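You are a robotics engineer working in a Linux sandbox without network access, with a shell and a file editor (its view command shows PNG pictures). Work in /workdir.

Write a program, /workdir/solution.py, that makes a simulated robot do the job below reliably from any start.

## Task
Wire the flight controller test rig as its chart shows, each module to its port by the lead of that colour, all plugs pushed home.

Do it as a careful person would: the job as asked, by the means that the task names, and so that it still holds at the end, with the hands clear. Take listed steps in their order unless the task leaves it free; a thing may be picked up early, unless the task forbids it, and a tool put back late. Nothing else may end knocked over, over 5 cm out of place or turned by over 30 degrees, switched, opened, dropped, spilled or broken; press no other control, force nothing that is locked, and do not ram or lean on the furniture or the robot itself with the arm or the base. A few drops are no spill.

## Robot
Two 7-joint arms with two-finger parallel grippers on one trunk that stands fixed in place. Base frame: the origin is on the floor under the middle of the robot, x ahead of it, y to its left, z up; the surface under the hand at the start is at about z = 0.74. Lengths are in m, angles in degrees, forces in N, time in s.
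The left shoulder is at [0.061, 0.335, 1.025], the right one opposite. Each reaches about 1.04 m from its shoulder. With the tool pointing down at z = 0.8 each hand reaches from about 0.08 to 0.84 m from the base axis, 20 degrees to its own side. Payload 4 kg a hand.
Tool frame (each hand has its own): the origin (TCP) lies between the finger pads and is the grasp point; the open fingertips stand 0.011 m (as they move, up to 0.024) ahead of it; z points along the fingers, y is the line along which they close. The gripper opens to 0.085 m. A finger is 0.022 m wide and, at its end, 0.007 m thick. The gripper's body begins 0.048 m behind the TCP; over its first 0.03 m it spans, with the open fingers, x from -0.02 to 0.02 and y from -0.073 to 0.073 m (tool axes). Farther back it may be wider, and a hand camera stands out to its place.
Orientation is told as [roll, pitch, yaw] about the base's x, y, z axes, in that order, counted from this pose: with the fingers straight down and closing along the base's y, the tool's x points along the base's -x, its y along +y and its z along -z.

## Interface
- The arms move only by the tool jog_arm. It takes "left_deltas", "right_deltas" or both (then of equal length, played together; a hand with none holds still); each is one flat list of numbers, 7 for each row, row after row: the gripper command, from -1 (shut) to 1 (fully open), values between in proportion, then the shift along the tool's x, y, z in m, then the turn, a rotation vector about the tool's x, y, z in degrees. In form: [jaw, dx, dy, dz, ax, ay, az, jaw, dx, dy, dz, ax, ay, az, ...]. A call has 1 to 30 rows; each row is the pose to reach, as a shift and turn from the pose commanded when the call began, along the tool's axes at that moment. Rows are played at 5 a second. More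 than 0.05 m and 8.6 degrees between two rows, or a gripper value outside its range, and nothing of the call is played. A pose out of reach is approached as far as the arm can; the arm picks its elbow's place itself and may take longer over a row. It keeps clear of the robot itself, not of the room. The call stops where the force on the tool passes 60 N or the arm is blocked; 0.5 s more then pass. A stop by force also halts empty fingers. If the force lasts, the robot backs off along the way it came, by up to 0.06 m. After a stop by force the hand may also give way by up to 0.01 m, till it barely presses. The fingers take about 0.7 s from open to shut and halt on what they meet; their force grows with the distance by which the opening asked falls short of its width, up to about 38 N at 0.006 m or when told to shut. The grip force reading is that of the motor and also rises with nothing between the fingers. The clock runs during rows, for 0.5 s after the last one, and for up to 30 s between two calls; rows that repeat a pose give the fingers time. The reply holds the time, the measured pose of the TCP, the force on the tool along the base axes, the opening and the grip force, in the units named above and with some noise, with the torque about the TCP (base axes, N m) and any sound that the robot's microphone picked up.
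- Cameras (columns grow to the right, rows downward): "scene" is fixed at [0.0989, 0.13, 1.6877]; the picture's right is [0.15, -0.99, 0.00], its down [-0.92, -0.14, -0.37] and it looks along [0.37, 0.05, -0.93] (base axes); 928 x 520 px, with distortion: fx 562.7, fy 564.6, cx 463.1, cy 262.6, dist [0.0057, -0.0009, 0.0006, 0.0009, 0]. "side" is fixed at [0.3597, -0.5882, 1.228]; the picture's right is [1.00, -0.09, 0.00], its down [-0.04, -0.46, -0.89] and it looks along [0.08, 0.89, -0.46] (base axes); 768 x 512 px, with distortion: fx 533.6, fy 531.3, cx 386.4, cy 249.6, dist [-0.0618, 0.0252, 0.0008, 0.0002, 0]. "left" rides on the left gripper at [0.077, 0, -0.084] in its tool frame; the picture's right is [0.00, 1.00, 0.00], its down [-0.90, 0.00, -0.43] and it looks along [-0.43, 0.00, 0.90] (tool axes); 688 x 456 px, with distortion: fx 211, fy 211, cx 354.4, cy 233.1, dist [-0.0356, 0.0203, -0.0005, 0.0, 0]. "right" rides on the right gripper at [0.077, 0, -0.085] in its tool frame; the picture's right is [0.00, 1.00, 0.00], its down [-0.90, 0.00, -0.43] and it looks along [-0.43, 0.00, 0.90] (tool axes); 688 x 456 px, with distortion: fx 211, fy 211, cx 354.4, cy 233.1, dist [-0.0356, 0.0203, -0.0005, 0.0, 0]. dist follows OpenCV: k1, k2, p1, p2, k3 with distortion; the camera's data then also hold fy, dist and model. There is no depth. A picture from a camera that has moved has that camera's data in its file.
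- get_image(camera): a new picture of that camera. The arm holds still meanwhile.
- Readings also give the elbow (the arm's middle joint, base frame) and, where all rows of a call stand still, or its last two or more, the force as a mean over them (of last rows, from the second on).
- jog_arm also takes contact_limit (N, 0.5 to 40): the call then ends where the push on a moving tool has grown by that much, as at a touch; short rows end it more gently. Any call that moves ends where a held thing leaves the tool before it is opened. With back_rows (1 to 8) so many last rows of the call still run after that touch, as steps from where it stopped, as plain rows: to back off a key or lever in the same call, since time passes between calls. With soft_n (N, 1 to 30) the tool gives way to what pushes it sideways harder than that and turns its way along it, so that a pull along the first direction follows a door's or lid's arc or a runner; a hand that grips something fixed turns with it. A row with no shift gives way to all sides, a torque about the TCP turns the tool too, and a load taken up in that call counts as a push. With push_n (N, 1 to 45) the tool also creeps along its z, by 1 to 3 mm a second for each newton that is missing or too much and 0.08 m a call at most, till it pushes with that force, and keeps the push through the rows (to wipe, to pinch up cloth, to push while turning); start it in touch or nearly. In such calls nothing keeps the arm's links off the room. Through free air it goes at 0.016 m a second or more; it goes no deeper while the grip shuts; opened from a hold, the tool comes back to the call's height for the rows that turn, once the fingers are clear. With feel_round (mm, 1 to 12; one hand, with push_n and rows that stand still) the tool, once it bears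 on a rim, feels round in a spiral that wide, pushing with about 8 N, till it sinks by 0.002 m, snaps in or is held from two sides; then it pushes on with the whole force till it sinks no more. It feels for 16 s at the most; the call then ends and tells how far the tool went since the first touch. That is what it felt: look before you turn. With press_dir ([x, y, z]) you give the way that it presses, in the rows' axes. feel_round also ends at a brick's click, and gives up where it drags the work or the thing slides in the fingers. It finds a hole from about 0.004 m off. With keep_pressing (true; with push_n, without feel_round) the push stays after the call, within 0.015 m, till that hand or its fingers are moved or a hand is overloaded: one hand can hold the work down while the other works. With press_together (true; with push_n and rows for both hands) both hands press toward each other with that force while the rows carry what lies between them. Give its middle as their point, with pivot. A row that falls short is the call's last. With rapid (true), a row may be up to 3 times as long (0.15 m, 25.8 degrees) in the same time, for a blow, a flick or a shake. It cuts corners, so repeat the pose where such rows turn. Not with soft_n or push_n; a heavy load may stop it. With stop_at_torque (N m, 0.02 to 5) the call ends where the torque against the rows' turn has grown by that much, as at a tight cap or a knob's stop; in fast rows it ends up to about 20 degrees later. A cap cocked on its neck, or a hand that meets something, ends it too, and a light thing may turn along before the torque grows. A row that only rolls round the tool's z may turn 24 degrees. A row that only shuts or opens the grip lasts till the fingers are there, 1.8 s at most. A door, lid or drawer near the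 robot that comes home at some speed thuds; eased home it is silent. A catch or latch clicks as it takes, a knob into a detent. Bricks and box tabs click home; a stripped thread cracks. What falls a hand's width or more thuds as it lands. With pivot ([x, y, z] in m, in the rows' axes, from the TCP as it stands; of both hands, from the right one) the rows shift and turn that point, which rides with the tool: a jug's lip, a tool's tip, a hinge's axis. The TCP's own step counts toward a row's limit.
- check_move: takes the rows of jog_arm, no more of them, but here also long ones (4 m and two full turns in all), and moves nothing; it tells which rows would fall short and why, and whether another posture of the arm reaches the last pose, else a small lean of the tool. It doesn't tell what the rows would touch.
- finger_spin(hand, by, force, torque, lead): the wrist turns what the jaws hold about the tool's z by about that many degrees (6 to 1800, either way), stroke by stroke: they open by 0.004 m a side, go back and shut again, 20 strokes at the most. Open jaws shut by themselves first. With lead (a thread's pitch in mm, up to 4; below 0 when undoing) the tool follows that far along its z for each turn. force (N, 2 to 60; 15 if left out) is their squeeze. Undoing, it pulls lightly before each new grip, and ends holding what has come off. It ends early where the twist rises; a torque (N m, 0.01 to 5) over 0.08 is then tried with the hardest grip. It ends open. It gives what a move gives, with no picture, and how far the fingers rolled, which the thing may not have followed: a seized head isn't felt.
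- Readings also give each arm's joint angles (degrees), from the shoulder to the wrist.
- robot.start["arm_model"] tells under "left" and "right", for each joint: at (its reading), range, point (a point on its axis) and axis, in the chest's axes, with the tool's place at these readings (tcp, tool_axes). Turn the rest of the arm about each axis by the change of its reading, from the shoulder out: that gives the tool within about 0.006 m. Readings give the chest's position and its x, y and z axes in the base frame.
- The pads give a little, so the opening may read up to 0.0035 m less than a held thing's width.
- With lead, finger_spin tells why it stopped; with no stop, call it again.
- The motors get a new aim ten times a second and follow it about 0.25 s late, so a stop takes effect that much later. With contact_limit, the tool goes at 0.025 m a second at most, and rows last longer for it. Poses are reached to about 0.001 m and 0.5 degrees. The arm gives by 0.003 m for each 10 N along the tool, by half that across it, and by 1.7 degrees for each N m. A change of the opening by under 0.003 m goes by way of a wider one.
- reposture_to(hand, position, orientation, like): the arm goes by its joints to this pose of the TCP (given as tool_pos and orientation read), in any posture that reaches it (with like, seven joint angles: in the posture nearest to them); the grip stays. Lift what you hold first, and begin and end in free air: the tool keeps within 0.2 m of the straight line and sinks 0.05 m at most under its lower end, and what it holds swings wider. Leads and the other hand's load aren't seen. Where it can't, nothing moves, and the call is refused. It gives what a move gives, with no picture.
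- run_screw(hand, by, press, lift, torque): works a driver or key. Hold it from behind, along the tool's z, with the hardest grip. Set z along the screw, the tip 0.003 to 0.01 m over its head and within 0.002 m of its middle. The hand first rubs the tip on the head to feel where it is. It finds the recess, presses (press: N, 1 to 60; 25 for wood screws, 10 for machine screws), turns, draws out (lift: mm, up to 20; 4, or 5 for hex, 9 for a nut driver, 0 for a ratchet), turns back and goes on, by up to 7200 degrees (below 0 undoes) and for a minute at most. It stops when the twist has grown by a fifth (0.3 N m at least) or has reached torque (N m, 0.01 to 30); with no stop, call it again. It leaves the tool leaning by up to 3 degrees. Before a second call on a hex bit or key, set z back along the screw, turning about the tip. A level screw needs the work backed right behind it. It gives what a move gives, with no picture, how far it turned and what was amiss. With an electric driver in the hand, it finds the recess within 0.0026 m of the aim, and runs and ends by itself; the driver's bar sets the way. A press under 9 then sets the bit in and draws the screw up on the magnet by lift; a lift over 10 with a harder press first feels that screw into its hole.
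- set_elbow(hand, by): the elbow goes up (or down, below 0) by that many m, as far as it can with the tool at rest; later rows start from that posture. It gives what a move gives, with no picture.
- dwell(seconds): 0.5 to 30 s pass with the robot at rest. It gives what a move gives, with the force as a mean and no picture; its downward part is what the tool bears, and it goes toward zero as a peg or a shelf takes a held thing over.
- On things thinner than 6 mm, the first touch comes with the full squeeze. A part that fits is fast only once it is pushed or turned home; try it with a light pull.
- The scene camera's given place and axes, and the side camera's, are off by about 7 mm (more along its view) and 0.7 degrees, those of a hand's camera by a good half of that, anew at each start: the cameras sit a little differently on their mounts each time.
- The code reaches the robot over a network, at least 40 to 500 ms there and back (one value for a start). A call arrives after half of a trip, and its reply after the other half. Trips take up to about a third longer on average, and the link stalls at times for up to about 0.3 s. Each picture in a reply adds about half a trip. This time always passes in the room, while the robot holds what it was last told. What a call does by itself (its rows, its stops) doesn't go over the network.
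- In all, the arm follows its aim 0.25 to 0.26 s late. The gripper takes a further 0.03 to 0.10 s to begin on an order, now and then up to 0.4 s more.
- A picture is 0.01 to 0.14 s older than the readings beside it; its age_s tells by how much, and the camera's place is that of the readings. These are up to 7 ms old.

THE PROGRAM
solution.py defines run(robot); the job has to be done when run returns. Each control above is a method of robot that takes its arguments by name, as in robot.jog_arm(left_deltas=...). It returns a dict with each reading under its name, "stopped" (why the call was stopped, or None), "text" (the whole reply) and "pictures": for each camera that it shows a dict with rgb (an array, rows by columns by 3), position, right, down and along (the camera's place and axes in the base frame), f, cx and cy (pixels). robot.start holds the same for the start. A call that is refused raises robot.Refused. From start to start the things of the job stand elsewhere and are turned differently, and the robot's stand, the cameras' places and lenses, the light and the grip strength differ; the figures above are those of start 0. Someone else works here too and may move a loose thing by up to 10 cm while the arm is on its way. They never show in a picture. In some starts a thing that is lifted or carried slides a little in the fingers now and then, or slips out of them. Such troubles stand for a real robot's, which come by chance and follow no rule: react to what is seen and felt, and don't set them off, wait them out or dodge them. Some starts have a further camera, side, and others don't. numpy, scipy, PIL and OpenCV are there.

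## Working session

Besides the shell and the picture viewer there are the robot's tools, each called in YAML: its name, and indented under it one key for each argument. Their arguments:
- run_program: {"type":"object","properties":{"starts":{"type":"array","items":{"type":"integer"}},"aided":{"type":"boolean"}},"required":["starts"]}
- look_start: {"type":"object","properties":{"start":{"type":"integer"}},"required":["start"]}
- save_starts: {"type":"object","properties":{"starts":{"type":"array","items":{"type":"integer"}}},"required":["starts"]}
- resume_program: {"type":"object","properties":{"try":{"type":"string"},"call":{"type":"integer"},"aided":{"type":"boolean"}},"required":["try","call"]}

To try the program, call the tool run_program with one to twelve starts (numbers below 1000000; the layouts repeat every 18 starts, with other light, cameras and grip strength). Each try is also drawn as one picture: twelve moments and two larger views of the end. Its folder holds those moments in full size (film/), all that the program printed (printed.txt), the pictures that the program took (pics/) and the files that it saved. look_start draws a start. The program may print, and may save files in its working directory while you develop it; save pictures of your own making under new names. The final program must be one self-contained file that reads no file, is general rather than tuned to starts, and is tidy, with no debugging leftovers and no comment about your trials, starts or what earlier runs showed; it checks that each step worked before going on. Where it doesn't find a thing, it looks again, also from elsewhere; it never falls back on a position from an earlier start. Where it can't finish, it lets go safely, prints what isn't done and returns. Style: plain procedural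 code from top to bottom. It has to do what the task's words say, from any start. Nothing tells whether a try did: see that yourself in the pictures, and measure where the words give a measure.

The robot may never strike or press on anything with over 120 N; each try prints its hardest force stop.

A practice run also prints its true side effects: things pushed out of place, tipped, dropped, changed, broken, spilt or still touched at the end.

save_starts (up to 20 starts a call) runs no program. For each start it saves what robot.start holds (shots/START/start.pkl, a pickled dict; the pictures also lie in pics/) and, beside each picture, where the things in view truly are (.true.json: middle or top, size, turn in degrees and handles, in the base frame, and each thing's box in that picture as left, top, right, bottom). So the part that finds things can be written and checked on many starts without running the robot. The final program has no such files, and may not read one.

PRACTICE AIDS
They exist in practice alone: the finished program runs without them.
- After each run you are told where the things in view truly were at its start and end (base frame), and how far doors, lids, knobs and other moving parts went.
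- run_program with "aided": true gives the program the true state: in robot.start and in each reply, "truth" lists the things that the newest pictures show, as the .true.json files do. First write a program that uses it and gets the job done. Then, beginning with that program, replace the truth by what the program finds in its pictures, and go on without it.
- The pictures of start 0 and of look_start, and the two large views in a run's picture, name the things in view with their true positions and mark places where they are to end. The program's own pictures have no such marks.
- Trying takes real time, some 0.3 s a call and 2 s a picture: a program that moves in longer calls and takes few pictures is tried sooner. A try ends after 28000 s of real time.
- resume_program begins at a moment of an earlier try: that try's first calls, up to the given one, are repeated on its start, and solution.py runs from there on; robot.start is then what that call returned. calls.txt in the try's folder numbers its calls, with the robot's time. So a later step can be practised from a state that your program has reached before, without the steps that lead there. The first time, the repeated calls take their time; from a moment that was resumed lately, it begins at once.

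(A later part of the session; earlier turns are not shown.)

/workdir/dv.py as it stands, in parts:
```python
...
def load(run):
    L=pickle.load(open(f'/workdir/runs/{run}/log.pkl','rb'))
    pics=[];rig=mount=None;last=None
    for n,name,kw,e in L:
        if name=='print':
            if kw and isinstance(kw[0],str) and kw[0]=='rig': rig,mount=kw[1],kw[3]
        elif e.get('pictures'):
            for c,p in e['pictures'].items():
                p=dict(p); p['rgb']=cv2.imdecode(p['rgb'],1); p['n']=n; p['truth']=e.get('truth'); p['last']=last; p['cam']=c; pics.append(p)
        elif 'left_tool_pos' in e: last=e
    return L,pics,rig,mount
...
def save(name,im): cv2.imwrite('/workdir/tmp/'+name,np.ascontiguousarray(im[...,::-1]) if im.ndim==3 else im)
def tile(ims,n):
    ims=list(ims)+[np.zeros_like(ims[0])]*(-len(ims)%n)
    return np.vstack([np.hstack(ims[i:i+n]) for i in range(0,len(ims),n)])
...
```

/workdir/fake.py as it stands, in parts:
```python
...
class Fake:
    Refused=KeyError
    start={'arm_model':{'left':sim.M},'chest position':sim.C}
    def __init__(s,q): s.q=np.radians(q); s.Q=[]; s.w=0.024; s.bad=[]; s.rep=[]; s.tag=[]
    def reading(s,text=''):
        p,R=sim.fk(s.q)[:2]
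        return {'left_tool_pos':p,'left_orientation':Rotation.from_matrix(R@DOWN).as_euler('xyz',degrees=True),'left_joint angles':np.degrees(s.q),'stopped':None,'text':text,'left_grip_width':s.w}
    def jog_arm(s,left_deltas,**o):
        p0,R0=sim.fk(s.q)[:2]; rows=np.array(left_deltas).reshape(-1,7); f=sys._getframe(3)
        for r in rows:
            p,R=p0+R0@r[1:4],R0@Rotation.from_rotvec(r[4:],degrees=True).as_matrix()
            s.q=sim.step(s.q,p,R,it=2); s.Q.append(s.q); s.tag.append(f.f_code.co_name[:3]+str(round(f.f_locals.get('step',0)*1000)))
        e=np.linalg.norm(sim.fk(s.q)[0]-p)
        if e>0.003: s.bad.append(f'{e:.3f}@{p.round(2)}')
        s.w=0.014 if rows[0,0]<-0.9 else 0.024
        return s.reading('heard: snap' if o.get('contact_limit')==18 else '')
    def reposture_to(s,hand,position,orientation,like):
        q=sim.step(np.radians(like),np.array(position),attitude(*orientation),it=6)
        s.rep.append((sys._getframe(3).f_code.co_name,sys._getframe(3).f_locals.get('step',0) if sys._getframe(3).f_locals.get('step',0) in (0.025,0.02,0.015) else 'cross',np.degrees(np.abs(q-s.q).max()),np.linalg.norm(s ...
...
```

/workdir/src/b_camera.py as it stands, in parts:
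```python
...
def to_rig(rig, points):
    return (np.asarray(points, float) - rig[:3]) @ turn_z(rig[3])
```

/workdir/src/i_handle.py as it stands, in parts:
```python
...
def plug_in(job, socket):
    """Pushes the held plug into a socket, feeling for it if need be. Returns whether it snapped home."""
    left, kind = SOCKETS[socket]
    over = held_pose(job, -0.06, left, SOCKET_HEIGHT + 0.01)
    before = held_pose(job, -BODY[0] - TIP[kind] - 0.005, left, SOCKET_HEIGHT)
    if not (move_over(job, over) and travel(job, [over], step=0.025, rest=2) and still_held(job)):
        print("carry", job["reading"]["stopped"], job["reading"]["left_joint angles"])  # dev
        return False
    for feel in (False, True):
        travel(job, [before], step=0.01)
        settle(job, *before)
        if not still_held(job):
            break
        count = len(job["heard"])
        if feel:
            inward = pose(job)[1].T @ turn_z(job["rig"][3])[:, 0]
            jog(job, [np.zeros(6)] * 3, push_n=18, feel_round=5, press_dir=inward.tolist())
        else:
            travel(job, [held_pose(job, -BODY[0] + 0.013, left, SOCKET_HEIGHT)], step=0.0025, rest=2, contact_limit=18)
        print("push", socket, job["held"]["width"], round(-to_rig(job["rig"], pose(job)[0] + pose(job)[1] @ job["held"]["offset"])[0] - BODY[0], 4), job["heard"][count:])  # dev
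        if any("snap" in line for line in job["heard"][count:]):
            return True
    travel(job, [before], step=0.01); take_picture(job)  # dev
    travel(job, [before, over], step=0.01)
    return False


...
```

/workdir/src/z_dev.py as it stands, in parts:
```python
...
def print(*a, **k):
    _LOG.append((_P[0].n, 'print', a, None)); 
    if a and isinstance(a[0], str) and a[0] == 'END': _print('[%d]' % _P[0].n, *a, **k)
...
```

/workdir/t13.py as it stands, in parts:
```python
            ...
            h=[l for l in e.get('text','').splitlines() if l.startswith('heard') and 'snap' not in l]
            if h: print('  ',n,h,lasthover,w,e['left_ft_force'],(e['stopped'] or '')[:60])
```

run_program:
  starts: [19,21,23,28,32,35,22,24,25,27,29,30]

```text
start 19: the program ran to its end; ended at 727 s after 352 calls; force stops 0; side effects: none; picture: runs/014_start19/film.png
truly, at the start (base frame, m): green lead middle [0.352, 0.254, 0.742]; green plug middle [0.457, 0.264, 0.746], turned -96.0 degrees; green plug middle [0.452, 0.223, 0.746], turned -96.0 degrees; yellow lead middle [0.346, 0.089, 0.742]; yellow plug middle [0.454, 0.096, 0.746], turned -97.0 degrees; yellow plug middle [0.448, 0.054, 0.746], turned -97.0 degrees; white lead middle [0.248, 0.321, 0.74]; white plug middle [0.355, 0.341, 0.746], turned -90.0 degrees; white plug middle [0.355, 0.299, 0.746], turned -90.0 degrees; blue lead middle [0.394, -0.039, 0.742]; blue plug middle [0.486, 0.013, 0.746], turned -72.0 degrees; blue plug middle [0.498, -0.027, 0.746], turned -72.0 degrees; orange lead middle [0.393, 0.389, 0.742]; orange plug middle [0.489, 0.435, 0.746], turned -76.0 degrees; orange plug middle [0.499, 0.394, 0.746], turned -76.0 degrees; red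 lead middle [0.4, 0.151, 0.742]
truly, at the end (base frame, m): green lead middle [0.449, 0.339, 0.758]; green plug middle [0.532, 0.45, 0.776], turned -89.0 degrees; green plug middle [0.533, 0.224, 0.776], turned -90.0 degrees; yellow lead middle [0.437, 0.332, 0.759]; yellow plug middle [0.536, 0.4, 0.776], turned -13.0 degrees; yellow plug middle [0.536, 0.3, 0.776], turned -90.0 degrees; white lead middle [0.444, 0.249, 0.758]; white plug middle [0.536, 0.35, 0.776], turned -90.0 degrees; white plug middle [0.536, 0.148, 0.776], turned -90.0 degrees; blue lead middle [0.444, 0.161, 0.761]; blue plug middle [0.532, 0.262, 0.778], turned -89.0 degrees; blue plug middle [0.533, 0.06, 0.776], turned -91.0 degrees; orange lead middle [0.434, 0.066, 0.758]; orange plug middle [0.534, 0.11, 0.776], turned -90.0 degrees; orange plug middle [0.534, 0.01, 0.776], turned -90.0 degrees; red lead middle [0.452, 0.08, 0.76]
[352] END 12 14
real time 1123

start 21: the program ran to its end; ended at 755 s after 385 calls; force stops 0; side effects: none; picture: runs/014_start21/film.png
truly, at the start (base frame, m): green lead middle [0.361, 0.344, 0.743]; green plug middle [0.461, 0.314, 0.746], turned -116.0 degrees; green plug middle [0.441, 0.278, 0.746], turned -116.0 degrees; yellow lead middle [0.342, 0.092, 0.742]; yellow plug middle [0.436, 0.139, 0.746], turned -67.0 degrees; yellow plug middle [0.452, 0.101, 0.746], turned -67.0 degrees; white lead middle [0.271, 0.451, 0.742]; white plug middle [0.369, 0.498, 0.746], turned -76.0 degrees; white plug middle [0.38, 0.457, 0.746], turned -76.0 degrees; blue lead middle [0.258, 0.014, 0.741]; blue plug middle [0.35, 0.065, 0.746], turned -73.0 degrees; blue plug middle [0.362, 0.025, 0.746], turned -73.0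 degrees; orange lead middle [0.332, 0.375, 0.743]; orange plug middle [0.435, 0.404, 0.746], turned -86.0 degrees; orange plug middle [0.437, 0.365, 0.747], turned -84.0 degrees; red lead middle [0.398, 0.169, 0.742]
truly, at the end (base frame, m): green lead middle [0.479, 0.384, 0.759]; green plug middle [0.532, 0.5, 0.776], turned 90.0 degrees; green plug middle [0.533, 0.274, 0.776], turned -90.0 degrees; yellow lead middle [0.471, 0.379, 0.768]; yellow plug middle [0.536, 0.45, 0.776], turned 90.0 degrees; yellow plug middle [0.536, 0.35, 0.776], turned 168.0 degrees; white lead middle [0.446, 0.299, 0.754]; white plug middle [0.536, 0.4, 0.776], turned -90.0 degrees; white plug middle [0.536, 0.198, 0.776], turned -90.0 degrees; blue lead middle [0.444, 0.213, 0.758]; blue plug middle [0.533, 0.312, 0.776], turned -90.0 degrees; blue plug middle [0.533, 0.11, 0.776], turned -90.0 degrees; orange lead middle [0.434, 0.115, 0.756]; orange plug middle [0.534, 0.16, 0.776], turned -90.0 degrees; orange plug middle [0.534, 0.06, 0.776], turned -90.0 degrees; red lead middle [0.452, 0.127, 0.756]
[385] END 12 17
real time 1224

start 23: the program ran to its end; ended at 1603 s after 800 calls; force stops 0; side effects: none; picture: runs/014_start23/film.png
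truly, at the start (base frame, m): green lead middle [0.44, 0.319, 0.742]; green plug middle [0.545, 0.316, 0.746], turned -103.0 degrees; green plug middle [0.536, 0.275, 0.746], turned -103.0 degrees; yellow lead middle [0.43, 0.123, 0.743]; yellow plug middle [0.538, 0.118, 0.746], turned -104.0 degrees; yellow plug middle [0.529, 0.079, 0.746], turned -104.0 degrees; white lead middle [0.419, 0.496, 0.742]; white plug middle [0.508, 0.559, 0.746], turned -66.0 degrees; white plug middle [0.525, 0.521, 0.746], turned -66.0 degrees; blue lead middle [0.342, 0.028, 0.742]; blue plug middle [0.446, 0.042, 0.746], turned -94.0 degrees; blue plug middle [0.443, 0.0, 0.746], turned -94.0 degrees; orange lead middle [0.365, 0.341, 0.743]; orange plug middle [0.47, 0.346, 0.746], turned -98.0 degrees; orange plug middle [0.465, 0.305, 0.746], turned -99.0 degrees; red lead middle [0.436, 0.178, 0.743]
truly, at the end (base frame, m): green lead middle [0.501, 0.384, 0.754]; green plug middle [0.582, 0.5, 0.776], turned -89.0 degrees; green plug middle [0.583, 0.274, 0.776], turned -90.0 degrees; yellow lead middle [0.532, 0.401, 0.769]; yellow plug middle [0.586, 0.45, 0.776], turned 45.0 degrees; yellow plug middle [0.586, 0.35, 0.776], turned -153.0 degrees; white lead middle [0.519, 0.299, 0.764]; white plug middle [0.586, 0.198, 0.776], turned 90.0 degrees; white plug middle [0.586, 0.4, 0.776], turned -90.0 degrees; blue lead middle [0.507, 0.197, 0.767]; blue plug middle [0.583, 0.312, 0.776], turned 90.0 degrees; blue plug middle [0.583, 0.11, 0.776], turned -90.0 degrees; orange lead middle [0.484, 0.104, 0.763]; orange plug middle [0.584, 0.16, 0.776], turned -71.0 degrees; orange plug middle [0.584, 0.06, 0.776], turned -90.0 degrees; red lead middle [0.501, 0.124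, 0.756]
[800] END 12 31
real time 2501

start 28: the program ran to its end; ended at 1895 s after 948 calls; force stops 0; side effects: wr yellow lead is still touched; picture: runs/014_start28/film.png
truly, at the start (base frame, m): green lead middle [0.33, 0.249, 0.744]; green plug middle [0.429, 0.237, 0.746], turned -113.0 degrees; green plug middle [0.425, 0.194, 0.746], turned -109.0 degrees; yellow lead middle [0.284, 0.031, 0.742]; yellow plug middle [0.387, 0.049, 0.746], turned -92.0 degrees; yellow plug middle [0.395, 0.009, 0.746], turned -93.0 degrees; white lead middle [0.315, 0.42, 0.742]; white plug middle [0.423, 0.431, 0.746], turned -95.0 degrees; white plug middle [0.42, 0.389, 0.746], turned -95.0 degrees; blue lead middle [0.31, -0.121, 0.742]; blue plug middle [0.384, -0.046, 0.746], turned -56.0 degrees; blue plug middle [0.407, -0.081, 0.746], turned -56.0 degrees; orange lead middle [0.264, 0.308, 0.743]; orange plug middle [0.371, 0.324, 0.746], turned -92.0 degrees; orange plug middle [0.364, 0.28, 0.746], turned -91.0 degrees; red lead middle [0.25, 0.111, 0.742]
truly, at the end (base frame, m): green lead middle [0.371, 0.262, 0.757]; green plug middle [0.483, 0.174, 0.776], turned -90.0 degrees; green plug middle [0.343, 0.401, 0.748], turned -70.0 degrees; yellow lead middle [0.195, -0.055, 0.746]; yellow plug middle [0.272, 0.051, 0.748], turned -59.0 degrees; yellow plug middle [0.3, -0.154, 0.747], turned -126.0 degrees; white lead middle [0.343, 0.26, 0.753]; white plug middle [0.486, 0.3, 0.776], turned -90.0 degrees; white plug middle [0.323, 0.111, 0.749], turned -163.0 degrees; blue lead middle [0.285, -0.213, 0.744]; blue plug middle [0.262, -0.076, 0.746], turned -8.0 degrees; blue plug middle [0.407, -0.189, 0.749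], turned -49.0 degrees; orange lead middle [0.385, 0.018, 0.756]; orange plug middle [0.484, 0.06, 0.776], turned -90.0 degrees; orange plug middle [0.484, -0.04, 0.776], turned -90.0 degrees; red lead middle [0.401, 0.025, 0.756]
[948] END 6 41
real time 4409

start 32: the program ran to its end; ended at 1937 s after 898 calls; force stops 0; side effects: none; picture: runs/014_start32/film.png
truly, at the start (base frame, m): green lead middle [0.336, 0.34, 0.743]; green plug middle [0.437, 0.309, 0.746], turned -119.0 degrees; green plug middle [0.416, 0.272, 0.746], turned -117.0 degrees; yellow lead middle [0.336, 0.128, 0.742]; yellow plug middle [0.444, 0.139, 0.746], turned -95.0 degrees; yellow plug middle [0.44, 0.097, 0.746], turned -95.0 degrees; white lead middle [0.286, 0.459, 0.742]; white plug middle [0.384, 0.507, 0.746], turned -75.0 degrees; white plug middle [0.395, 0.466, 0.746], turned -75.0 degrees; blue lead middle [0.261, -0.055, 0.742]; blue plug middle [0.327, 0.027, 0.746], turned -50.0 degrees; blue plug middle [0.353, -0.005, 0.746], turned -50.0 degrees; orange lead middle [0.297, 0.328, 0.744]; orange plug middle [0.373, 0.402, 0.747], turned -57.0 degrees; orange plug middle [0.397, 0.366, 0.747], turned -57.0 degrees; red lead middle [0.356, 0.216, 0.742]
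truly, at the end (base frame, m): green lead middle [0.423, 0.404, 0.759]; green plug middle [0.483, 0.5, 0.776], turned 90.0 degrees; green plug middle [0.4, 0.272, 0.747], turned 29.0 degrees; yellow lead middle [0.337, 0.343, 0.75]; yellow plug middle [0.31, 0.455, 0.75], turned -50.0 degrees; yellow plug middle [0.486, 0.35, 0.776], turned -90.0 degrees; white lead middle [0.395, 0.297, 0.756]; white plug middle [0.486, 0.4, 0.776], turned -90.0 degrees; white plug middle [0.486, 0.198, 0.776], turned -90.0 degrees; blue lead middle [0.262, -0.057, 0.742]; blue plug middle [0.327, 0.027, 0.746], turned -50.0 degrees; blue plug middle [0.353, -0.006, 0.746], turned -50.0 degrees; orange lead middle [0.385, 0.098, 0.759]; orange plug middle [0.484, 0.16, 0.776], turned -90.0 degrees; orange plug middle [0.484, 0.06, 0.776], turned -90.0 degrees; red lead middle [0.401, 0.126, 0.756]
[898] END 8 41
real time 2621

start 35: the program ran to its end; ended at 1074 s after 519 calls; force stops 0; side effects: none; picture: runs/014_start35/film.png
truly, at the start (base frame, m): green lead middle [0.261, 0.212, 0.744]; green plug middle [0.37, 0.216, 0.747], turned -99.0 degrees; green plug middle [0.353, 0.167, 0.747], turned -99.0 degrees; yellow lead middle [0.259, 0.056, 0.742]; yellow plug middle [0.365, 0.033, 0.746], turned -113.0 degrees; yellow plug middle [0.348, -0.006, 0.746], turned -113.0 degrees; white lead middle [0.343, 0.376, 0.742]; white plug middle [0.436, 0.433, 0.746], turned -70.0 degrees; white plug middle [0.451, 0.393, 0.746], turned -70.0 degrees; blue lead middle [0.322, -0.076, 0.742]; blue plug middle [0.425, -0.099, 0.746], turned -114.0 degrees; blue plug middle [0.408, -0.137, 0.746], turned -114.0 degrees; orange lead middle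 [0.297, 0.228, 0.743]; orange plug middle [0.375, 0.3, 0.746], turned -60.0 degrees; orange plug middle [0.397, 0.263, 0.746], turned -58.0 degrees; red lead middle [0.356, 0.074, 0.743]
truly, at the end (base frame, m): green lead middle [0.404, 0.28, 0.757]; green plug middle [0.482, 0.173, 0.776], turned 91.0 degrees; green plug middle [0.483, 0.4, 0.776], turned 90.0 degrees; yellow lead middle [0.384, 0.3, 0.758]; yellow plug middle [0.486, 0.35, 0.776], turned -90.0 degrees; yellow plug middle [0.486, 0.25, 0.776], turned -90.0 degrees; white lead middle [0.436, 0.199, 0.768]; white plug middle [0.486, 0.3, 0.776], turned 90.0 degrees; white plug middle [0.486, 0.098, 0.776], turned 108.0 degrees; blue lead middle [0.403, 0.099, 0.767]; blue plug middle [0.483, 0.212, 0.776], turned 90.0 degrees; blue plug middle [0.483, 0.01, 0.776], turned -90.0 degrees; orange lead middle [0.384, 0.015, 0.757]; orange plug middle [0.484, 0.06, 0.776], turned -90.0 degrees; orange plug middle [0.484, -0.04, 0.776], turned -90.0 degrees; red lead middle [0.401, 0.025, 0.757]
[519] END 12 21
real time 1999

start 22: the program ran to its end; ended at 793 s after 388 calls; force stops 0; side effects: none; picture: runs/014_start22/film.png
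truly, at the start (base frame, m): green lead middle [0.352, 0.201, 0.744]; green plug middle [0.459, 0.232, 0.746], turned -84.0 degrees; green plug middle [0.449, 0.19, 0.747], turned -78.0 degrees; yellow lead middle [0.313, 0.039, 0.742]; yellow plug middle [0.421, 0.037, 0.746], turned -102.0 degrees; yellow plug middle [0.412, -0.004, 0.746], turned -102.0 degrees; white lead middle [0.375, 0.391, 0.742]; white plug middle [0.483, 0.395, 0.746], turned -99.0 degrees; white plug middle [0.477, 0.354, 0.746], turned -99.0 degrees; blue lead middle [0.408, -0.05, 0.742]; blue plug middle [0.513, -0.046, 0.746], turned -100.0 degrees; blue plug middle [0.506, -0.088, 0.746], turned -100.0 degrees; orange lead middle [0.308, 0.305, 0.742]; orange plug middle [0.414, 0.312, 0.746], turned -98.0 degrees; orange plug middle [0.408, 0.27, 0.746], turned -98.0 degrees; red lead middle [0.392, 0.158, 0.742]
truly, at the end (base frame, m): green lead middle [0.45, 0.285, 0.756]; green plug middle [0.533, 0.4, 0.776], turned -89.0 degrees; green plug middle [0.533, 0.174, 0.776], turned -90.0 degrees; yellow lead middle [0.437, 0.282, 0.76]; yellow plug middle [0.536, 0.35, 0.776], turned -25.0 degrees; yellow plug middle [0.536, 0.25, 0.776], turned -90.0 degrees; white lead middle [0.445, 0.203, 0.757]; white plug middle [0.536, 0.3, 0.776], turned -90.0 degrees; white plug middle [0.536, 0.098, 0.776], turned -90.0 degrees; blue lead middle [0.443, 0.113, 0.758]; blue plug middle [0.531, 0.211, 0.777], turned -87.0 degrees; blue plug middle [0.532, 0.011, 0.777], turned -93.0 degrees; orange lead middle [0.435, 0.016, 0.757]; orange plug middle [0.534, 0.06, 0.776], turned -90.0 degrees; orange plug middle [0.534, -0.04, 0.776], turned -90.0 degrees; red lead middle [0.451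, 0.021, 0.757]
[388] END 12 16
real time 1211

start 24: the program ran to its end; ended at 1587 s after 785 calls; force stops 0; side effects: none; picture: runs/014_start24/film.png
truly, at the start (base frame, m): green lead middle [0.445, 0.185, 0.742]; green plug middle [0.548, 0.206, 0.746], turned -90.0 degrees; green plug middle [0.548, 0.164, 0.746], turned -90.0 degrees; yellow lead middle [0.436, 0.006, 0.742]; yellow plug middle [0.544, 0.016, 0.746], turned -96.0 degrees; yellow plug middle [0.54, -0.026, 0.746], turned -96.0 degrees; white lead middle [0.397, 0.449, 0.742]; white plug middle [0.502, 0.419, 0.746], turned -120.0 degrees; white plug middle [0.481, 0.382, 0.746], turned -120.0 degrees; blue lead middle [0.396, -0.074, 0.742]; blue plug middle [0.501, -0.071, 0.746], turned -100.0 degrees; blue plug middle [0.494, -0.112, 0.746], turned -100.0 degrees; orange lead middle [0.439, 0.253, 0.742]; orange plug middle [0.532, 0.304, 0.746], turned -72.0 degrees; orange plug middle [0.544, 0.264, 0.746], turned -72.0 degrees; red lead middle [0.489, 0.089, 0.742]
truly, at the end (base frame, m): green lead middle [0.55, 0.288, 0.755]; green plug middle [0.632, 0.4, 0.776], turned -89.0 degrees; green plug middle [0.633, 0.174, 0.776], turned -91.0 degrees; yellow lead middle [0.482, 0.249, 0.755]; yellow plug middle [0.424, 0.366, 0.754], turned 3.0 degrees; yellow plug middle [0.636, 0.25, 0.776], turned -90.0 degrees; white lead middle [0.544, 0.196, 0.757]; white plug middle [0.636, 0.3, 0.776], turned -90.0 degrees; white plug middle [0.636, 0.098, 0.776], turned -90.0 degrees; blue lead middle [0.543, 0.115, 0.761]; blue plug middle [0.633, 0.212, 0.776], turned -89.0 degrees; blue plug middle [0.632, 0.011, 0.777], turned -92.0 degrees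; orange lead middle [0.534, 0.009, 0.757]; orange plug middle [0.634, 0.06, 0.776], turned -90.0 degrees; orange plug middle [0.634, -0.04, 0.776], turned -90.0 degrees; red lead middle [0.551, 0.025, 0.756]
[785] END 11 33
real time 2382

start 25: the program ran to its end; ended at 1818 s after 802 calls; force stops 0; side effects: none; picture: runs/014_start25/film.png
truly, at the start (base frame, m): green lead middle [0.429, 0.204, 0.742]; green plug middle [0.531, 0.225, 0.746], turned -86.0 degrees; green plug middle [0.533, 0.187, 0.746], turned -94.0 degrees; yellow lead middle [0.403, 0.04, 0.742]; yellow plug middle [0.511, 0.031, 0.746], turned -106.0 degrees; yellow plug middle [0.5, -0.01, 0.746], turned -106.0 degrees; white lead middle [0.477, 0.417, 0.742]; white plug middle [0.584, 0.439, 0.746], turned -90.0 degrees; white plug middle [0.584, 0.397, 0.746], turned -90.0 degrees; blue lead middle [0.505, -0.044, 0.742]; blue plug middle [0.59, 0.023, 0.746], turned -75.0 degrees; blue plug middle [0.601, -0.017, 0.746], turned -75.0 degrees; orange lead middle [0.47, 0.287, 0.742]; orange plug middle [0.565, 0.335, 0.746], turned -73.0 degrees; orange plug middle [0.576, 0.295, 0.746], turned -76.0 degrees; red lead middle [0.492, 0.093, 0.742]
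truly, at the end (base frame, m): green lead middle [0.561, 0.275, 0.766]; green plug middle [0.632, 0.4, 0.776], turned 92.0 degrees; green plug middle [0.633, 0.174, 0.776], turned -90.0 degrees; yellow lead middle [0.545, 0.289, 0.771]; yellow plug middle [0.636, 0.35, 0.776], turned 15.0 degrees; yellow plug middle [0.636, 0.25, 0.776], turned -176.0 degrees; white lead middle [0.587, 0.187, 0.767]; white plug middle [0.636, 0.3, 0.776], turned 81.0 degrees; white plug middle [0.636, 0.098, 0.776], turned 70.0 degrees; blue lead middle [0.57, 0.108, 0.78]; blue plug middle [0.632, 0.212, 0.777], turned 90.0 degrees; blue plug middle [0.633, 0.01, 0.776], turned 90.0 degrees; orange lead middle [0.535, 0.016, 0.757]; orange plug middle [0.634, 0.06, 0.776], turned -90.0 degrees; orange plug middle [0.634, -0.04, 0.776], turned -90.0 degrees; red lead middle [0.551, 0.025, 0.755]
[802] END 12 31
real time 2670

start 27: the program ran to its end; ended at 1554 s after 808 calls; force stops 0; side effects: none; picture: runs/014_start27/film.png
truly, at the start (base frame, m): green lead middle [0.357, 0.233, 0.742]; green plug middle [0.46, 0.216, 0.746], turned -111.0 degrees; green plug middle [0.445, 0.177, 0.746], turned -111.0 degrees; yellow lead middle [0.395, 0.052, 0.742]; yellow plug middle [0.503, 0.045, 0.746], turned -105.0 degrees; yellow plug middle [0.492, 0.005, 0.746], turned -105.0 degrees; white lead middle [0.332, 0.365, 0.743]; white plug middle [0.42, 0.434, 0.746], turned -60.0 degrees; white plug middle [0.432, 0.397, 0.747], turned -60.0 degrees; blue lead middle [0.349, -0.119, 0.742]; blue plug middle [0.451, -0.095, 0.746], turned -88.0 degrees; blue plug middle [0.452, -0.137, 0.746], turned -88.0 degrees; orange lead middle [0.387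, 0.33, 0.743]; orange plug middle [0.493, 0.322, 0.746], turned -104.0 degrees; orange plug middle [0.481, 0.282, 0.746], turned -106.0 degrees; red lead middle [0.324, 0.124, 0.742]
truly, at the end (base frame, m): green lead middle [0.45, 0.286, 0.756]; green plug middle [0.533, 0.4, 0.776], turned -89.0 degrees; green plug middle [0.533, 0.174, 0.776], turned -92.0 degrees; yellow lead middle [0.434, 0.305, 0.758]; yellow plug middle [0.536, 0.35, 0.776], turned -90.0 degrees; yellow plug middle [0.536, 0.25, 0.776], turned -90.0 degrees; white lead middle [0.386, 0.114, 0.75]; white plug middle [0.313, 0.254, 0.748], turned 10.0 degrees; white plug middle [0.536, 0.098, 0.776], turned -90.0 degrees; blue lead middle [0.444, 0.113, 0.759]; blue plug middle [0.533, 0.212, 0.776], turned -90.0 degrees; blue plug middle [0.533, 0.01, 0.776], turned -90.0 degrees; orange lead middle [0.434, 0.009, 0.758]; orange plug middle [0.534, 0.06, 0.776], turned -90.0 degrees; orange plug middle [0.534, -0.04, 0.776], turned -90.0 degrees; red lead middle [0.451, 0.03, 0.757]
[808] END 11 32
real time 2393

start 29: the program ran to its end; ended at 1206 s after 550 calls; force stops 0; side effects: none; picture: runs/014_start29/film.png
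truly, at the start (base frame, m): green lead middle [0.471, 0.176, 0.742]; green plug middle [0.571, 0.207, 0.746], turned -84.0 degrees; green plug middle [0.575, 0.165, 0.746], turned -84.0 degrees; yellow lead middle [0.443, 0.002, 0.742]; yellow plug middle [0.544, 0.043, 0.746], turned -79.0 degrees; yellow plug middle [0.552, 0.002, 0.746], turned -79.0 degrees; white lead middle [0.359, 0.399, 0.741]; white plug middle [0.468, 0.396, 0.746], turned -103.0 degrees; white plug middle [0.459, 0.355, 0.746], turned -103.0 degrees; blue lead middle [0.501, -0.066, 0.742]; blue plug middle [0.606, -0.076, 0.746], turned -107.0 degrees; blue plug middle [0.593, -0.116, 0.746], turned -107.0 degrees; orange lead middle [0.499, 0.349, 0.742]; orange plug middle [0.605, 0.337, 0.746], turned -108.0 degrees; orange plug middle [0.592, 0.297, 0.746], turned -108.0 degrees; red lead middle [0.421, 0.092, 0.742]
truly, at the end (base frame, m): green lead middle [0.55, 0.289, 0.756]; green plug middle [0.633, 0.4, 0.776], turned -90.0 degrees; green plug middle [0.633, 0.174, 0.776], turned -91.0 degrees; yellow lead middle [0.543, 0.329, 0.768]; yellow plug middle [0.636, 0.35, 0.776], turned -122.0 degrees; yellow plug middle [0.636, 0.25, 0.776], turned -56.0 degrees; white lead middle [0.547, 0.19, 0.763]; white plug middle [0.636, 0.3, 0.776], turned -87.0 degrees; white plug middle [0.636, 0.098, 0.776], turned -90.0 degrees; blue lead middle [0.554, 0.096, 0.767]; blue plug middle [0.632, 0.212, 0.774], turned 92.0 degrees; blue plug middle [0.633, 0.01, 0.776], turned -90.0 degrees; orange lead middle [0.534, 0.014, 0.756]; orange plug middle [0.634, 0.06, 0.775], turned -90.0 degrees; orange plug middle [0.634, -0.04, 0.776], turned -90.0 degrees; red lead middle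 [0.551, 0.025, 0.756]
[550] END 12 23
real time 1803

start 30: the program ran to its end; ended at 851 s after 407 calls; force stops 0; side effects: none; picture: runs/014_start30/film.png
truly, at the start (base frame, m): green lead middle [0.502, 0.239, 0.743]; green plug middle [0.578, 0.312, 0.746], turned -59.0 degrees; green plug middle [0.6, 0.276, 0.746], turned -58.0 degrees; yellow lead middle [0.4, 0.083, 0.742]; yellow plug middle [0.5, 0.129, 0.746], turned -67.0 degrees; yellow plug middle [0.497, 0.112, 0.746], turned -61.0 degrees; white lead middle [0.402, 0.506, 0.742]; white plug middle [0.51, 0.521, 0.746], turned -93.0 degrees; white plug middle [0.507, 0.479, 0.746], turned -93.0 degrees; blue lead middle [0.493, 0.03, 0.742]; blue plug middle [0.592, 0.064, 0.746], turned -81.0 degrees; blue plug middle [0.599, 0.023, 0.746], turned -85.0 degrees; orange lead middle [0.465, 0.38, 0.742]; orange plug middle [0.568, 0.405, 0.746], turned -88.0 degrees; orange plug middle [0.57, 0.363, 0.746], turned -88.0 degrees; red lead middle [0.438, 0.177, 0.742]
truly, at the end (base frame, m): green lead middle [0.55, 0.388, 0.755]; green plug middle [0.633, 0.5, 0.776], turned -89.0 degrees; green plug middle [0.633, 0.274, 0.776], turned -91.0 degrees; yellow lead middle [0.55, 0.382, 0.775]; yellow plug middle [0.636, 0.45, 0.776], turned 90.0 degrees; yellow plug middle [0.636, 0.35, 0.776], turned -145.0 degrees; white lead middle [0.545, 0.299, 0.757]; white plug middle [0.636, 0.4, 0.776], turned -90.0 degrees; white plug middle [0.636, 0.198, 0.776], turned -90.0 degrees; blue lead middle [0.544, 0.214, 0.758]; blue plug middle [0.632, 0.311, 0.777], turned -88.0 degrees; blue plug middle [0.633, 0.11, 0.776], turned -90.0 degrees; orange lead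 middle [0.535, 0.114, 0.755]; orange plug middle [0.634, 0.16, 0.776], turned -90.0 degrees; orange plug middle [0.634, 0.06, 0.775], turned -90.0 degrees; red lead middle [0.551, 0.122, 0.755]
[407] END 12 16
real time 1312
```

```bash
cd /workdir && python3 lg.py 014_start19 014_start21 014_start22 014_start30 | cut -c1-150 | grep -v -E "^[0-9]+ [A-Z]\([-0-9,]+\)>[A-Z]+$"
```

```text
## 014_start19
23 B(61,-193,17)>(225,-15,3)/(210,-270) c1 L100/85 land+20,+27,h-46
46 Y(96,-110,-8)>(240,-60,10)/(195,-315) c3 g[0,-14,7,0,1.7] L107/92 land+30,+29,h-43
70 R(46,-23,6)>D/(135,-225) c0 L70/55 land+19,+10,h-101
97 R(154,-215,-101)>POWER w12.4
117 O(59,229,15)>F/(120,-300) c0 L74/59 land+1,-19,h-85
166 G(91,58,-6)>COMPASS/(75,45) c6 g[0,-4,7,0,2.2] L86/71 land+29,-13,h-76
206 W(195,94,0)>E/(90,165) c1 L-82/-67 land+20,-2,h63
252 Y(225,-286,-43)>A/(150,225) c1 L-55/-20 land+42,-30,h91
281 Y(192,195,91)>RECEIVER w12.8
297 B(230,-242,-47)>VIDEO/(105,30) c1 L-76/-61 land+36,+0,h58
322 B(141,30,58)>B g[0,-4,7,0,3.0] gap2.1
352  END 12 14
## 014_start21
23 Y(98,-156,21)>(225,-285,-3)/(210,-30) c3 L-100/-85 land+26,-23,h51
45 R(50,-62,10)>D/(105,-255) c0 L79/64 land+18,+15,h-60
86 O(113,149,5)>F/(120,-240) c1 L68/53 land+20,-0,h-81
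133 G(96,42,-42)>C/(90,195) c12 g[0,-4,7,0,12.4] blocked [-0.0006 -0.0001  0.004 ] land-14,-136,h-36
143 G-cable(136,75,-43)>C/(90,195) c15 w1.0 land-14,-136,h-39
155 G-cable(174,118,-40)>C/(90,195) c18 w2.8 L-117/-77 land+21,-260,h-90
175 G(111,-65,-90)>COMPASS/(90,0) c4 L83/68 land-14,+43,h-29
214 W(170,201,15)>E/(150,150) c0 L-67/-19 land+38,-19,h93
255 Y(221,-284,-3)>A/(150,225) c1 L-55/-20 gap11.2 NOSNAP gap5.9 NOSNAP land+49,-27,h75
293 Y(199,198,75)>RECEIVER/(75,0) c5 L86/71 land+23,+4,h-41
316 Y(98,4,-41)>A w12.9
331 B(193,-203,13)>B/(90,-150) c4 g[0,-7,7,0,3.9] L82/67 land+44,-45,h-77
358 B(134,-195,-77)>VIDEO g[0,-4,7,0,3.0]
385  END 12 17
## 014_start22
23 Y(130,-118,-13)>(225,-45,7)/(195,-300) c0 L103/88 land+32,+27,h-45
45 B(34,-202,-11)>(165,-45,3)/(150,-300) c3 g[0,-14,7,0,1.5] L100/85 land+1,+5,h-48
66 R(66,-51,-21)>POWER/(105,-60) c0 L-76/-61 land+18,+19,h76
108 O(134,156,-7)>F/(90,-285) c0 g[0,-4,7,0,1.8] L81/66 land+23,+22,h126
159 W(67,240,-9)>(210,15,0)/(210,-180) c1 L99/84 land+13,+13,h-47
184 G(94,38,-3)>C/(105,210) c0 g[0,-7,7,0,2.1] L-77/-39 land+48,-41,h87
226 W(208,15,4)>CAMERA/(105,-30) c1 L76/61 land+32,-21,h-66
250 W(137,-51,-66)>E g[0,4,7,0,1.0]
283 Y(227,-273,-45)>A/(150,225) c1 L-55/-25 land+42,-27,h95
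310 Y(192,198,95)>RECEIVER w13.3
329 B(166,-43,43)>B/(90,-150) c0 L82/67 gap6.9 NOSNAP land+3,+24,h-53
388  END 12 16
## 014_start30
23 MISS y0 B(55,-191,9)>(225,-15,4)/(210,-255) c2 L101/86 land+4,+13,h-53
45 MISS y0 Y-cable(199,-168,28)>(225,30,0)/(225,195) c19 w2.8 L-100/-75 land+17,-41,h48
69 R(106,-55,24)>POWER/(90,-60) c0 L-81/-66 land+32,+10,h83
96 R(122,-50,83)>D m0.09 g[0,-7,7,0,1.8]
114 O(79,149,3)>F/(135,-300) c0 L70/55 land+7,-4,h-69
140 O(142,-304,-69)>MOTORS g[0,-4,7,0,1.7]
156 G(71,57,31)>COMPASS/(90,0) c1 L83/68 land+15,-1,h-68
198 Y(242,154,49)>(225,-75,7)/(195,-315) c0 L104/89 land+42,+18,h-25
221 W(142,224,-3)>E/(90,165) c1 L-82/-17 land+64,-36,h75
245 W(154,129,75)>CAMERA g[0,-4,7,0,2.2] gap12.8 NOSNAP
267 Y(236,-297,-25)>A/(150,225) c1 L-55/-25 gap4.3 NOSNAP gap4.0 NOSNAP land+44,-23,h88
302 Y(194,202,88)>RECEIVER/(75,0) c4 L86/71 gap11.8 NOSNAP land+31,+5,h-55
331 Y(106,5,-55)>A w13.4
350 B(240,-9,40)>B/(90,-150) c0 L82/67 land+35,-13,h-65
374 B(125,-163,-65)>VIDEO gap3.9 NOSNAP gap-2.2
407  END 12 16
```

```bash
cd /workdir && python3 lg.py 014_start24 014_start27 | cut -c1-130 | grep -v -E "^[0-9]+ [A-Z]\([-0-9,]+\)>[A-Z]+$"
```

```text
## 014_start24
22 Y(107,-138,-6)>(195,-60,-3)/(210,-315) c4 g[0,-14,7,0,1.6] L93/78 land+20,-5,h-75
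43 R(54,-55,-5)>D/(75,-255) c1 g[0,-7,7,0,2.2] L86/71 land+11,+14,h-60
66 Y(58,-129,5)>(225,-45,3)/(210,-300) c1 g[0,-7,7,0,1.5] L100/85 land+29,+10,h-64
86 R(180,-268,-96)>POWER g[0,-4,7,0,15.0] blocked [ 0.0026 -0.0005  0.0085]
95 R-socket(14,-19,0)>D/(75,-240) c10 !!102:pop L86/71 land+21,+5,h-54
136 O(104,109,18)>MOTORS/(120,-30) c4 L-70/-55 land+25,+19,h65
180 G(101,50,0)>COMPASS/(105,15) c0 g[0,-7,7,0,2.2] L79/64 land+29,-2,h-71
221 W(169,228,-29)>E/(90,135) c1 L-81/-66 land+36,+18,h60
245 W(126,153,60)>CAMERA g[0,-4,7,0,2.9] w14.6
264 Y(239,-291,-64)>A/(150,225) c1 L-55/-25 land+42,-4,h9
288 Y(192,221,9)>RECEIVER m0.17 g[180,-4,7,0,0.1] m0.09 m0.08 w13.3 gap10.4 NOSNAP gap6.4 NOSNAP
321 Y(138,230,79)>RECEIVER gap10.4 NOSNAP gap6.7 NOSNAP
349 Y(224,213,75)>RECEIVER m0.09 gap7.8 NOSNAP gap4.6 NOSNAP
379 Y-socket(14,95,0)>A/(150,225) c10 !!386:pop L-55/-25 land+28,-8,h64
402 Y(178,217,64)>RECEIVER gap10.4 NOSNAP gap6.7 NOSNAP
432 Y(225,214,58)>RECEIVER m0.29 g[180,-4,7,0,0.0] m0.23 m0.21 w18.3
451 Y-socket(14,95,0)>A/(150,225) c10 w13.6 !!457:pop L-55/-25 land+31,-5,h64
473 Y(181,220,64)>RECEIVER gap9.8 NOSNAP gap6.3 NOSNAP
501 Y(226,215,62)>RECEIVER m0.29 g[180,-4,7,0,0.2] m0.22 m0.19 w18.5
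520 Y-socket(14,95,0)>A/(150,225) c10 !!527:pop L-55/-25 land+31,-4,h62
543 Y(181,221,62)>RECEIVER gap9.4 NOSNAP gap5.7 NOSNAP
573 Y(226,213,60)>RECEIVER m0.30 g[180,-4,7,0,0.1] m0.22 m0.20 w18.3
591 Y-socket(14,95,0)>A/(150,225) c10 !!597:pop L-55/-25 land+34,-4,h49
614 Y(184,221,49)>RECEIVER m0.20 g[180,-4,7,0,0.0] m0.15 m0.10 gap9.9 NOSNAP gap6.7 NOSNAP
648 Y(226,213,61)>RECEIVER m0.27 g[180,-4,7,0,0.0] m0.21 m0.17 w18.2
665 Y-socket(14,95,0)>A/(150,225) c10 !!672:pop L-55/-25 land+34,-5,h47
689 Y(184,220,47)>RECEIVER m0.21 g[180,-4,7,0,0.0] m0.16 m0.13 gap8.5 NOSNAP gap5.4 NOSNAP
723 B(145,-219,-7)>B/(90,-150) c1 g[0,-4,7,0,3.0] L82/67 land+26,-26,h-64
745 B(116,-176,-64)>VIDEO g[0,-7,7,0,2.3] gap2.3 NOSNAP gap2.2 NOSNAP
785  END 11 33 Not done: the yellow lead from RECEIVER to port A.
## 014_start27
23 Y(58,-150,-16)>(90,-345,45)/(225,-210) c4 g[0,-14,7,0,1.7] L-54/-39 land+16,-4,h96
44 R(118,-29,-11)>D/(135,-180) c0 g[0,-4,7,0,1.8] L65/50 land+32,+4,h-100
69 R(167,-176,-100)>POWER w13.1
89 O(67,127,-16)>MOTORS/(135,-30) c0 L-66/-38 land+30,-0,h68
133 W(125,274,66)>(195,240,0)/(195,-15) c0 L97/82 land+9,+24,h-53
157 G(103,21,-22)>C/(105,210) c0 L-77/-39 land+34,-36,h86
199 W(204,8,-53)>E/(90,120) c0 L-80/-65 land+19,-10,h41
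220 W(109,110,41)>CAMERA gap12.4 NOSNAP gap6.1 NOSNAP
250 W(222,62,83)>CAMERA gap12.9 NOSNAP gap6.6 NOSNAP
281 W(207,106,74)>CAMERA gap12.6 NOSNAP gap6.3 NOSNAP REFUSED301 it found no way there; nothing moved REFUSED reposture_to it foun
306 W-socket(14,-57,0)>E/(90,120) c9 !!312:pop L-80/-65 land+18,+1,h43
330 W(108,121,43)>CAMERA gap12.9 NOSNAP gap6.4 NOSNAP REFUSED352 it found no way there; nothing moved REFUSED reposture_to it foun
357 W(223,64,81)>CAMERA gap13.0 NOSNAP gap6.0 NOSNAP
388 W(207,107,73)>CAMERA gap11.7 NOSNAP gap5.9 NOSNAP REFUSED412 it found no way there; nothing moved REFUSED reposture_to it foun
417 W-socket(14,-57,0)>E/(90,120) c9 !!423:pop L-80/-65 land+44,-6,h45
439 W(134,114,45)>CAMERA g[0,-4,7,0,3.0] gap12.8 NOSNAP gap6.1 NOSNAP REFUSED460 it found no way there; nothing moved REFUSED repo
465 W(222,62,79)>CAMERA gap13.7 NOSNAP gap6.7 NOSNAP
494 W(205,107,70)>CAMERA gap13.2 NOSNAP gap6.1 NOSNAP REFUSED518 it found no way there; nothing moved REFUSED reposture_to it foun
523 W-socket(14,-57,0)>E/(90,135) c9 !!529:pop L-81/-66 land+16,-4,h42
544 W(106,131,42)>CAMERA gap11.5 NOSNAP gap5.9 NOSNAP REFUSED567 it found no way there; nothing moved REFUSED reposture_to it foun
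572 W(221,62,77)>CAMERA gap13.6 NOSNAP gap6.8 NOSNAP
600 W(207,108,72)>CAMERA gap13.7 NOSNAP gap6.3 NOSNAP
628 W-socket(14,-57,0)>E/(90,135) c9 !!634:pop L-81/-66 land+39,-15,h45
651 W(129,120,45)>CAMERA g[0,-4,7,0,2.7] w18.9
662 W(124,116,50)>CAMERA gap13.5 NOSNAP gap6.5 NOSNAP
689 Y(241,-214,96)>RECEIVER/(105,0) c0 L77/62 land+21,+5,h-59
733 B(96,-249,2)>B/(90,-150) c2 g[0,-4,7,0,3.0] L82/67 land+23,-26,h-72
759 B(113,-176,-72)>VIDEO g[0,-4,7,0,3.0] NOSNAP NOSNAP
788 B(182,-70,-61)>VIDEO g[0,-4,7,0,2.9]
808  END 11 32 Not done: the white lead from CAMERA to port E.
```

```bash
cd /workdir && cat > t29.py <<'E'
from dv import *
run=sys.argv[1]; a,b=int(sys.argv[2]),int(sys.argv[3])
L,pics,rig,mount=load(run)
ims=[]
for p in pics:
    if a<=p['n']<=b and p['position'][2]<0.96:
        im=cv2.resize(np.ascontiguousarray(p['rgb'][150:370,244:464]),None,fx=1.4,fy=1.4,interpolation=cv2.INTER_CUBIC); cv2.putText(im,str(p['n']),(5,20),0,0.55,(255,255,0),2); ims.append(im)
save('m.png',tile(ims[:10],5))
if len(sys.argv)>4:
  for n,name,kw,e in L:
    if name=='jog_arm' and a<=n<=int(sys.argv[4]) and (kw.get('contact_limit') or 'feel_round' in kw): print(n,to_rig(rig,e['left_tool_pos']).round(4),e['left_ft_force'],e['left_grip_width'],e['stopped'],[l for l in e['text'].splitlines() if 'feel' in l or 'sank' in l or 'touch' in l])
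E
python3 t29.py 014_start27 199 356 281
```

```text
205 [-0.2076  0.0147  0.0297] [0.5, 0.3, 0.6] 0.024 None []
216 [-0.0199 -0.0568  0.0587] [-1.9, 0.9, -1.6] 0.0138 stopped in row 13 (left hand): the force on the tool changed by as much as was asked; the commanded pose now lies on the row's line, as far along as the tool got []
225 [-0.113   0.1045  0.0302] [-0.3, 0.6, 0.0] 0.024 None []
234 [-0.0321  0.1449  0.0597] [-1.4, 0.0, 2.7] 0.014 stopped in row 8 (left hand): the force on the tool changed by as much as was asked; the commanded pose now lies on the row's line, as far along as the tool got []
239 [-0.0249  0.1447  0.0614] [-0.8, -0.1, -0.4] 0.014 stopped in row 3 (left hand): it sank and bears again, or is held from two sides; the commanded pose is now the measured one ['the left tool went since the first touch: [0.0049, -0.0004, 0.001]', 'stopped in row 3 (left hand): it sank and bears again, or is held from two sides; the commanded pose is now the measured one']
246 [-0.2284  0.055   0.0303] [0.2, -0.2, 0.1] 0.014 None []
256 [-0.2226  0.0551  0.029 ] [-0.5, 0.5, 0.1] 0.0235 None []
265 [-0.0333  0.1447  0.0595] [-2.1, 0.6, 0.8] 0.014 stopped in row 8 (left hand): the force on the tool changed by as much as was asked; the commanded pose now lies on the row's line, as far along as the tool got []
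270 [-0.0262  0.1451  0.0618] [-1.1, 0.9, -2.0] 0.014 stopped in row 3 (left hand): it sank and bears again, or is held from two sides; the commanded pose is now the measured one ['the left tool went since the first touch: [0.0076, 0.0007, 0.0032]', 'stopped in row 3 (left hand): it sank and bears again, or is held from two sides; the commanded pose is now the measured one']
277 [-0.2151  0.0992  0.0299] [0.1, 0.4, 0.3] 0.014 None []
```

View /workdir/tmp/m.png

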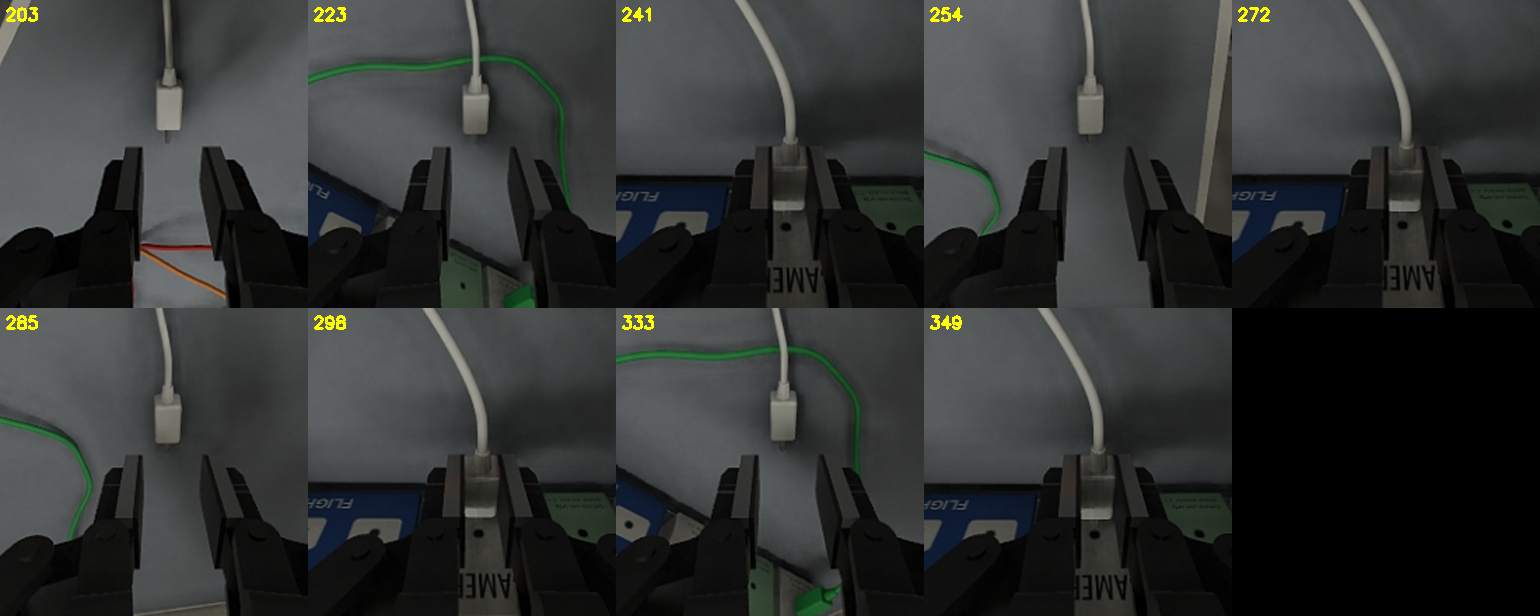

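```bash
cd /workdir && python3 lg.py 014_start28 | cut -c1-125 | grep -v -E "^[0-9]+ [A-Z]\([-0-9,]+\)>[A-Z]+$" | head -44
```

```text
## 014_start28
23 B(90,-235,35)>(90,-345,48)/(225,-225) c2 L-51/-36 land+10,-4,h81
45 Y(114,-106,-3)>(225,-105,8)/(195,-315) c4 g[0,-14,7,0,1.5] L106/91 land+8,+1,h-49
67 R(137,-22,8)>D/(135,-180) c0 L65/50 land+19,+1,h-88
107 O(127,168,-1)>F/(135,-315) c1 g[0,-7,0,0,2.2] L71/56 land+12,+19,h-55
138 O(147,-296,-55)>MOTORS g[0,-4,7,0,1.7]
155 W(80,234,-5)>(180,-195,4)/(195,15) c2 L-94/-20 land+51,-34,h77
178 G(68,20,19)>C/(120,195) c2 g[0,-4,7,0,6.8] blocked [ 0.0016 -0.002   0.0049] land-46,-145,h32
186 G(74,50,32)>COMPASS/(90,15) c6 g[0,-4,7,0,4.5] blocked [-0.0002 -0.0005  0.005 ] land-22,+5,h19
194 G(68,20,19)>C/(120,195) c15 g[0,13,7,0,4.5] w12.9 L-117/-32 REFUSED211 it found no way there; nothing moved REFUSED repos
219 G(199,162,36)>COMPASS/(90,15) c5 g[0,-4,0,8,2.1] L83/68 land+25,+12,h-93
242 G(115,27,-93)>C w13.3
257 G-socket(14,245,0)>C/(120,195) c9 !!258:thud !!263:pop L-71/-21 land+52,-53,h17
277 G(172,142,17)>COMPASS g[0,-4,-6,0,1.7] w13.2
289 G-socket(14,19,0)>C/(135,210) c9 !!296:pop L-69/-40 land+43,-40,h11
315 G(178,170,11)>COMPASS w13.3
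328 G-socket(14,19,0)>C/(120,195) c9 !!334:pop L-71/-49 land+42,-25,h3
351 G(162,170,3)>COMPASS w12.7
364 G-socket(14,19,0)>C/(120,195) c9 !!370:pop L-71/-49 land+51,-21,h170
389 MISS g0 G-socket(14,19,0)>C/(105,210) c9 !!395:pop L-77/-39 land+51,-39,h-3
414 G(156,171,-3)>COMPASS g[0,-7,0,0,2.9] w13.1
428 G-socket(14,19,0)>C/(120,195) c9 !!435:pop L-71/-49 land+48,-21,h-2
454 MISS g0 G-socket(14,19,0)>C/(105,210) c9 !!460:pop L-77/-39 land+51,-38,h-3
476 G(156,172,-3)>COMPASS g[0,-4,0,0,3.2] w13.2
490 G-socket(14,19,0)>C/(120,195) c9 !!497:pop L-71/-49 land+52,-20,h169
516 MISS g0 G-socket(14,19,0)>C/(105,210) c9 !!523:pop L-77/-39 land+50,-37,h0
541 G(155,173,0)>COMPASS g[0,-7,0,0,2.9] w13.3
556 W(242,-21,76)>CAMERA/(120,-30) c1 L71/56 land+15,+3,h-60
578 W(135,-27,-60)>E gap11.8 NOSNAP gap5.2 NOSNAP
607 W(179,-48,-79)>E m0.09 gap11.3 NOSNAP gap4.8 NOSNAP
637 W(207,-18,-84)>E m0.10 gap10.9 NOSNAP gap4.7 NOSNAP
666 W-socket(14,145,0)>CAMERA/(120,-30) c10 !!673:pop L71/56 land+13,+10,h-56
691 W(133,-20,-56)>E m0.10 w13.5 gap10.0 NOSNAP gap4.1 NOSNAP
719 W(159,-43,-69)>E m0.09 gap11.5 NOSNAP gap4.7 NOSNAP
750 W(190,-15,-74)>E m0.10 gap11.9 NOSNAP gap4.8 NOSNAP
781 W-socket(14,145,0)>CAMERA/(120,-30) c10 !!788:pop L71/56 land+10,+10,h-58
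806 W(130,-20,-58)>E m0.10 gap11.6 NOSNAP gap4.6 NOSNAP
835 W(158,-45,-68)>E m0.10 gap12.0 NOSNAP gap5.3 NOSNAP
864 W(115,-28,-49)>E m0.15 gap11.0 NOSNAP gap4.6 NOSNAP
893 W-socket(14,145,0)>CAMERA/(120,-30) c10 !!899:pop L71/56 land+9,+6,h-52
916 W(129,-24,-52)>E m0.11 gap11.1 NOSNAP gap4.2 NOSNAP
948  END 6 41 Not done: the green lead from COMPASS to port C. Not done: the yellow lead from RECEIVER to port A. Not done: t
```

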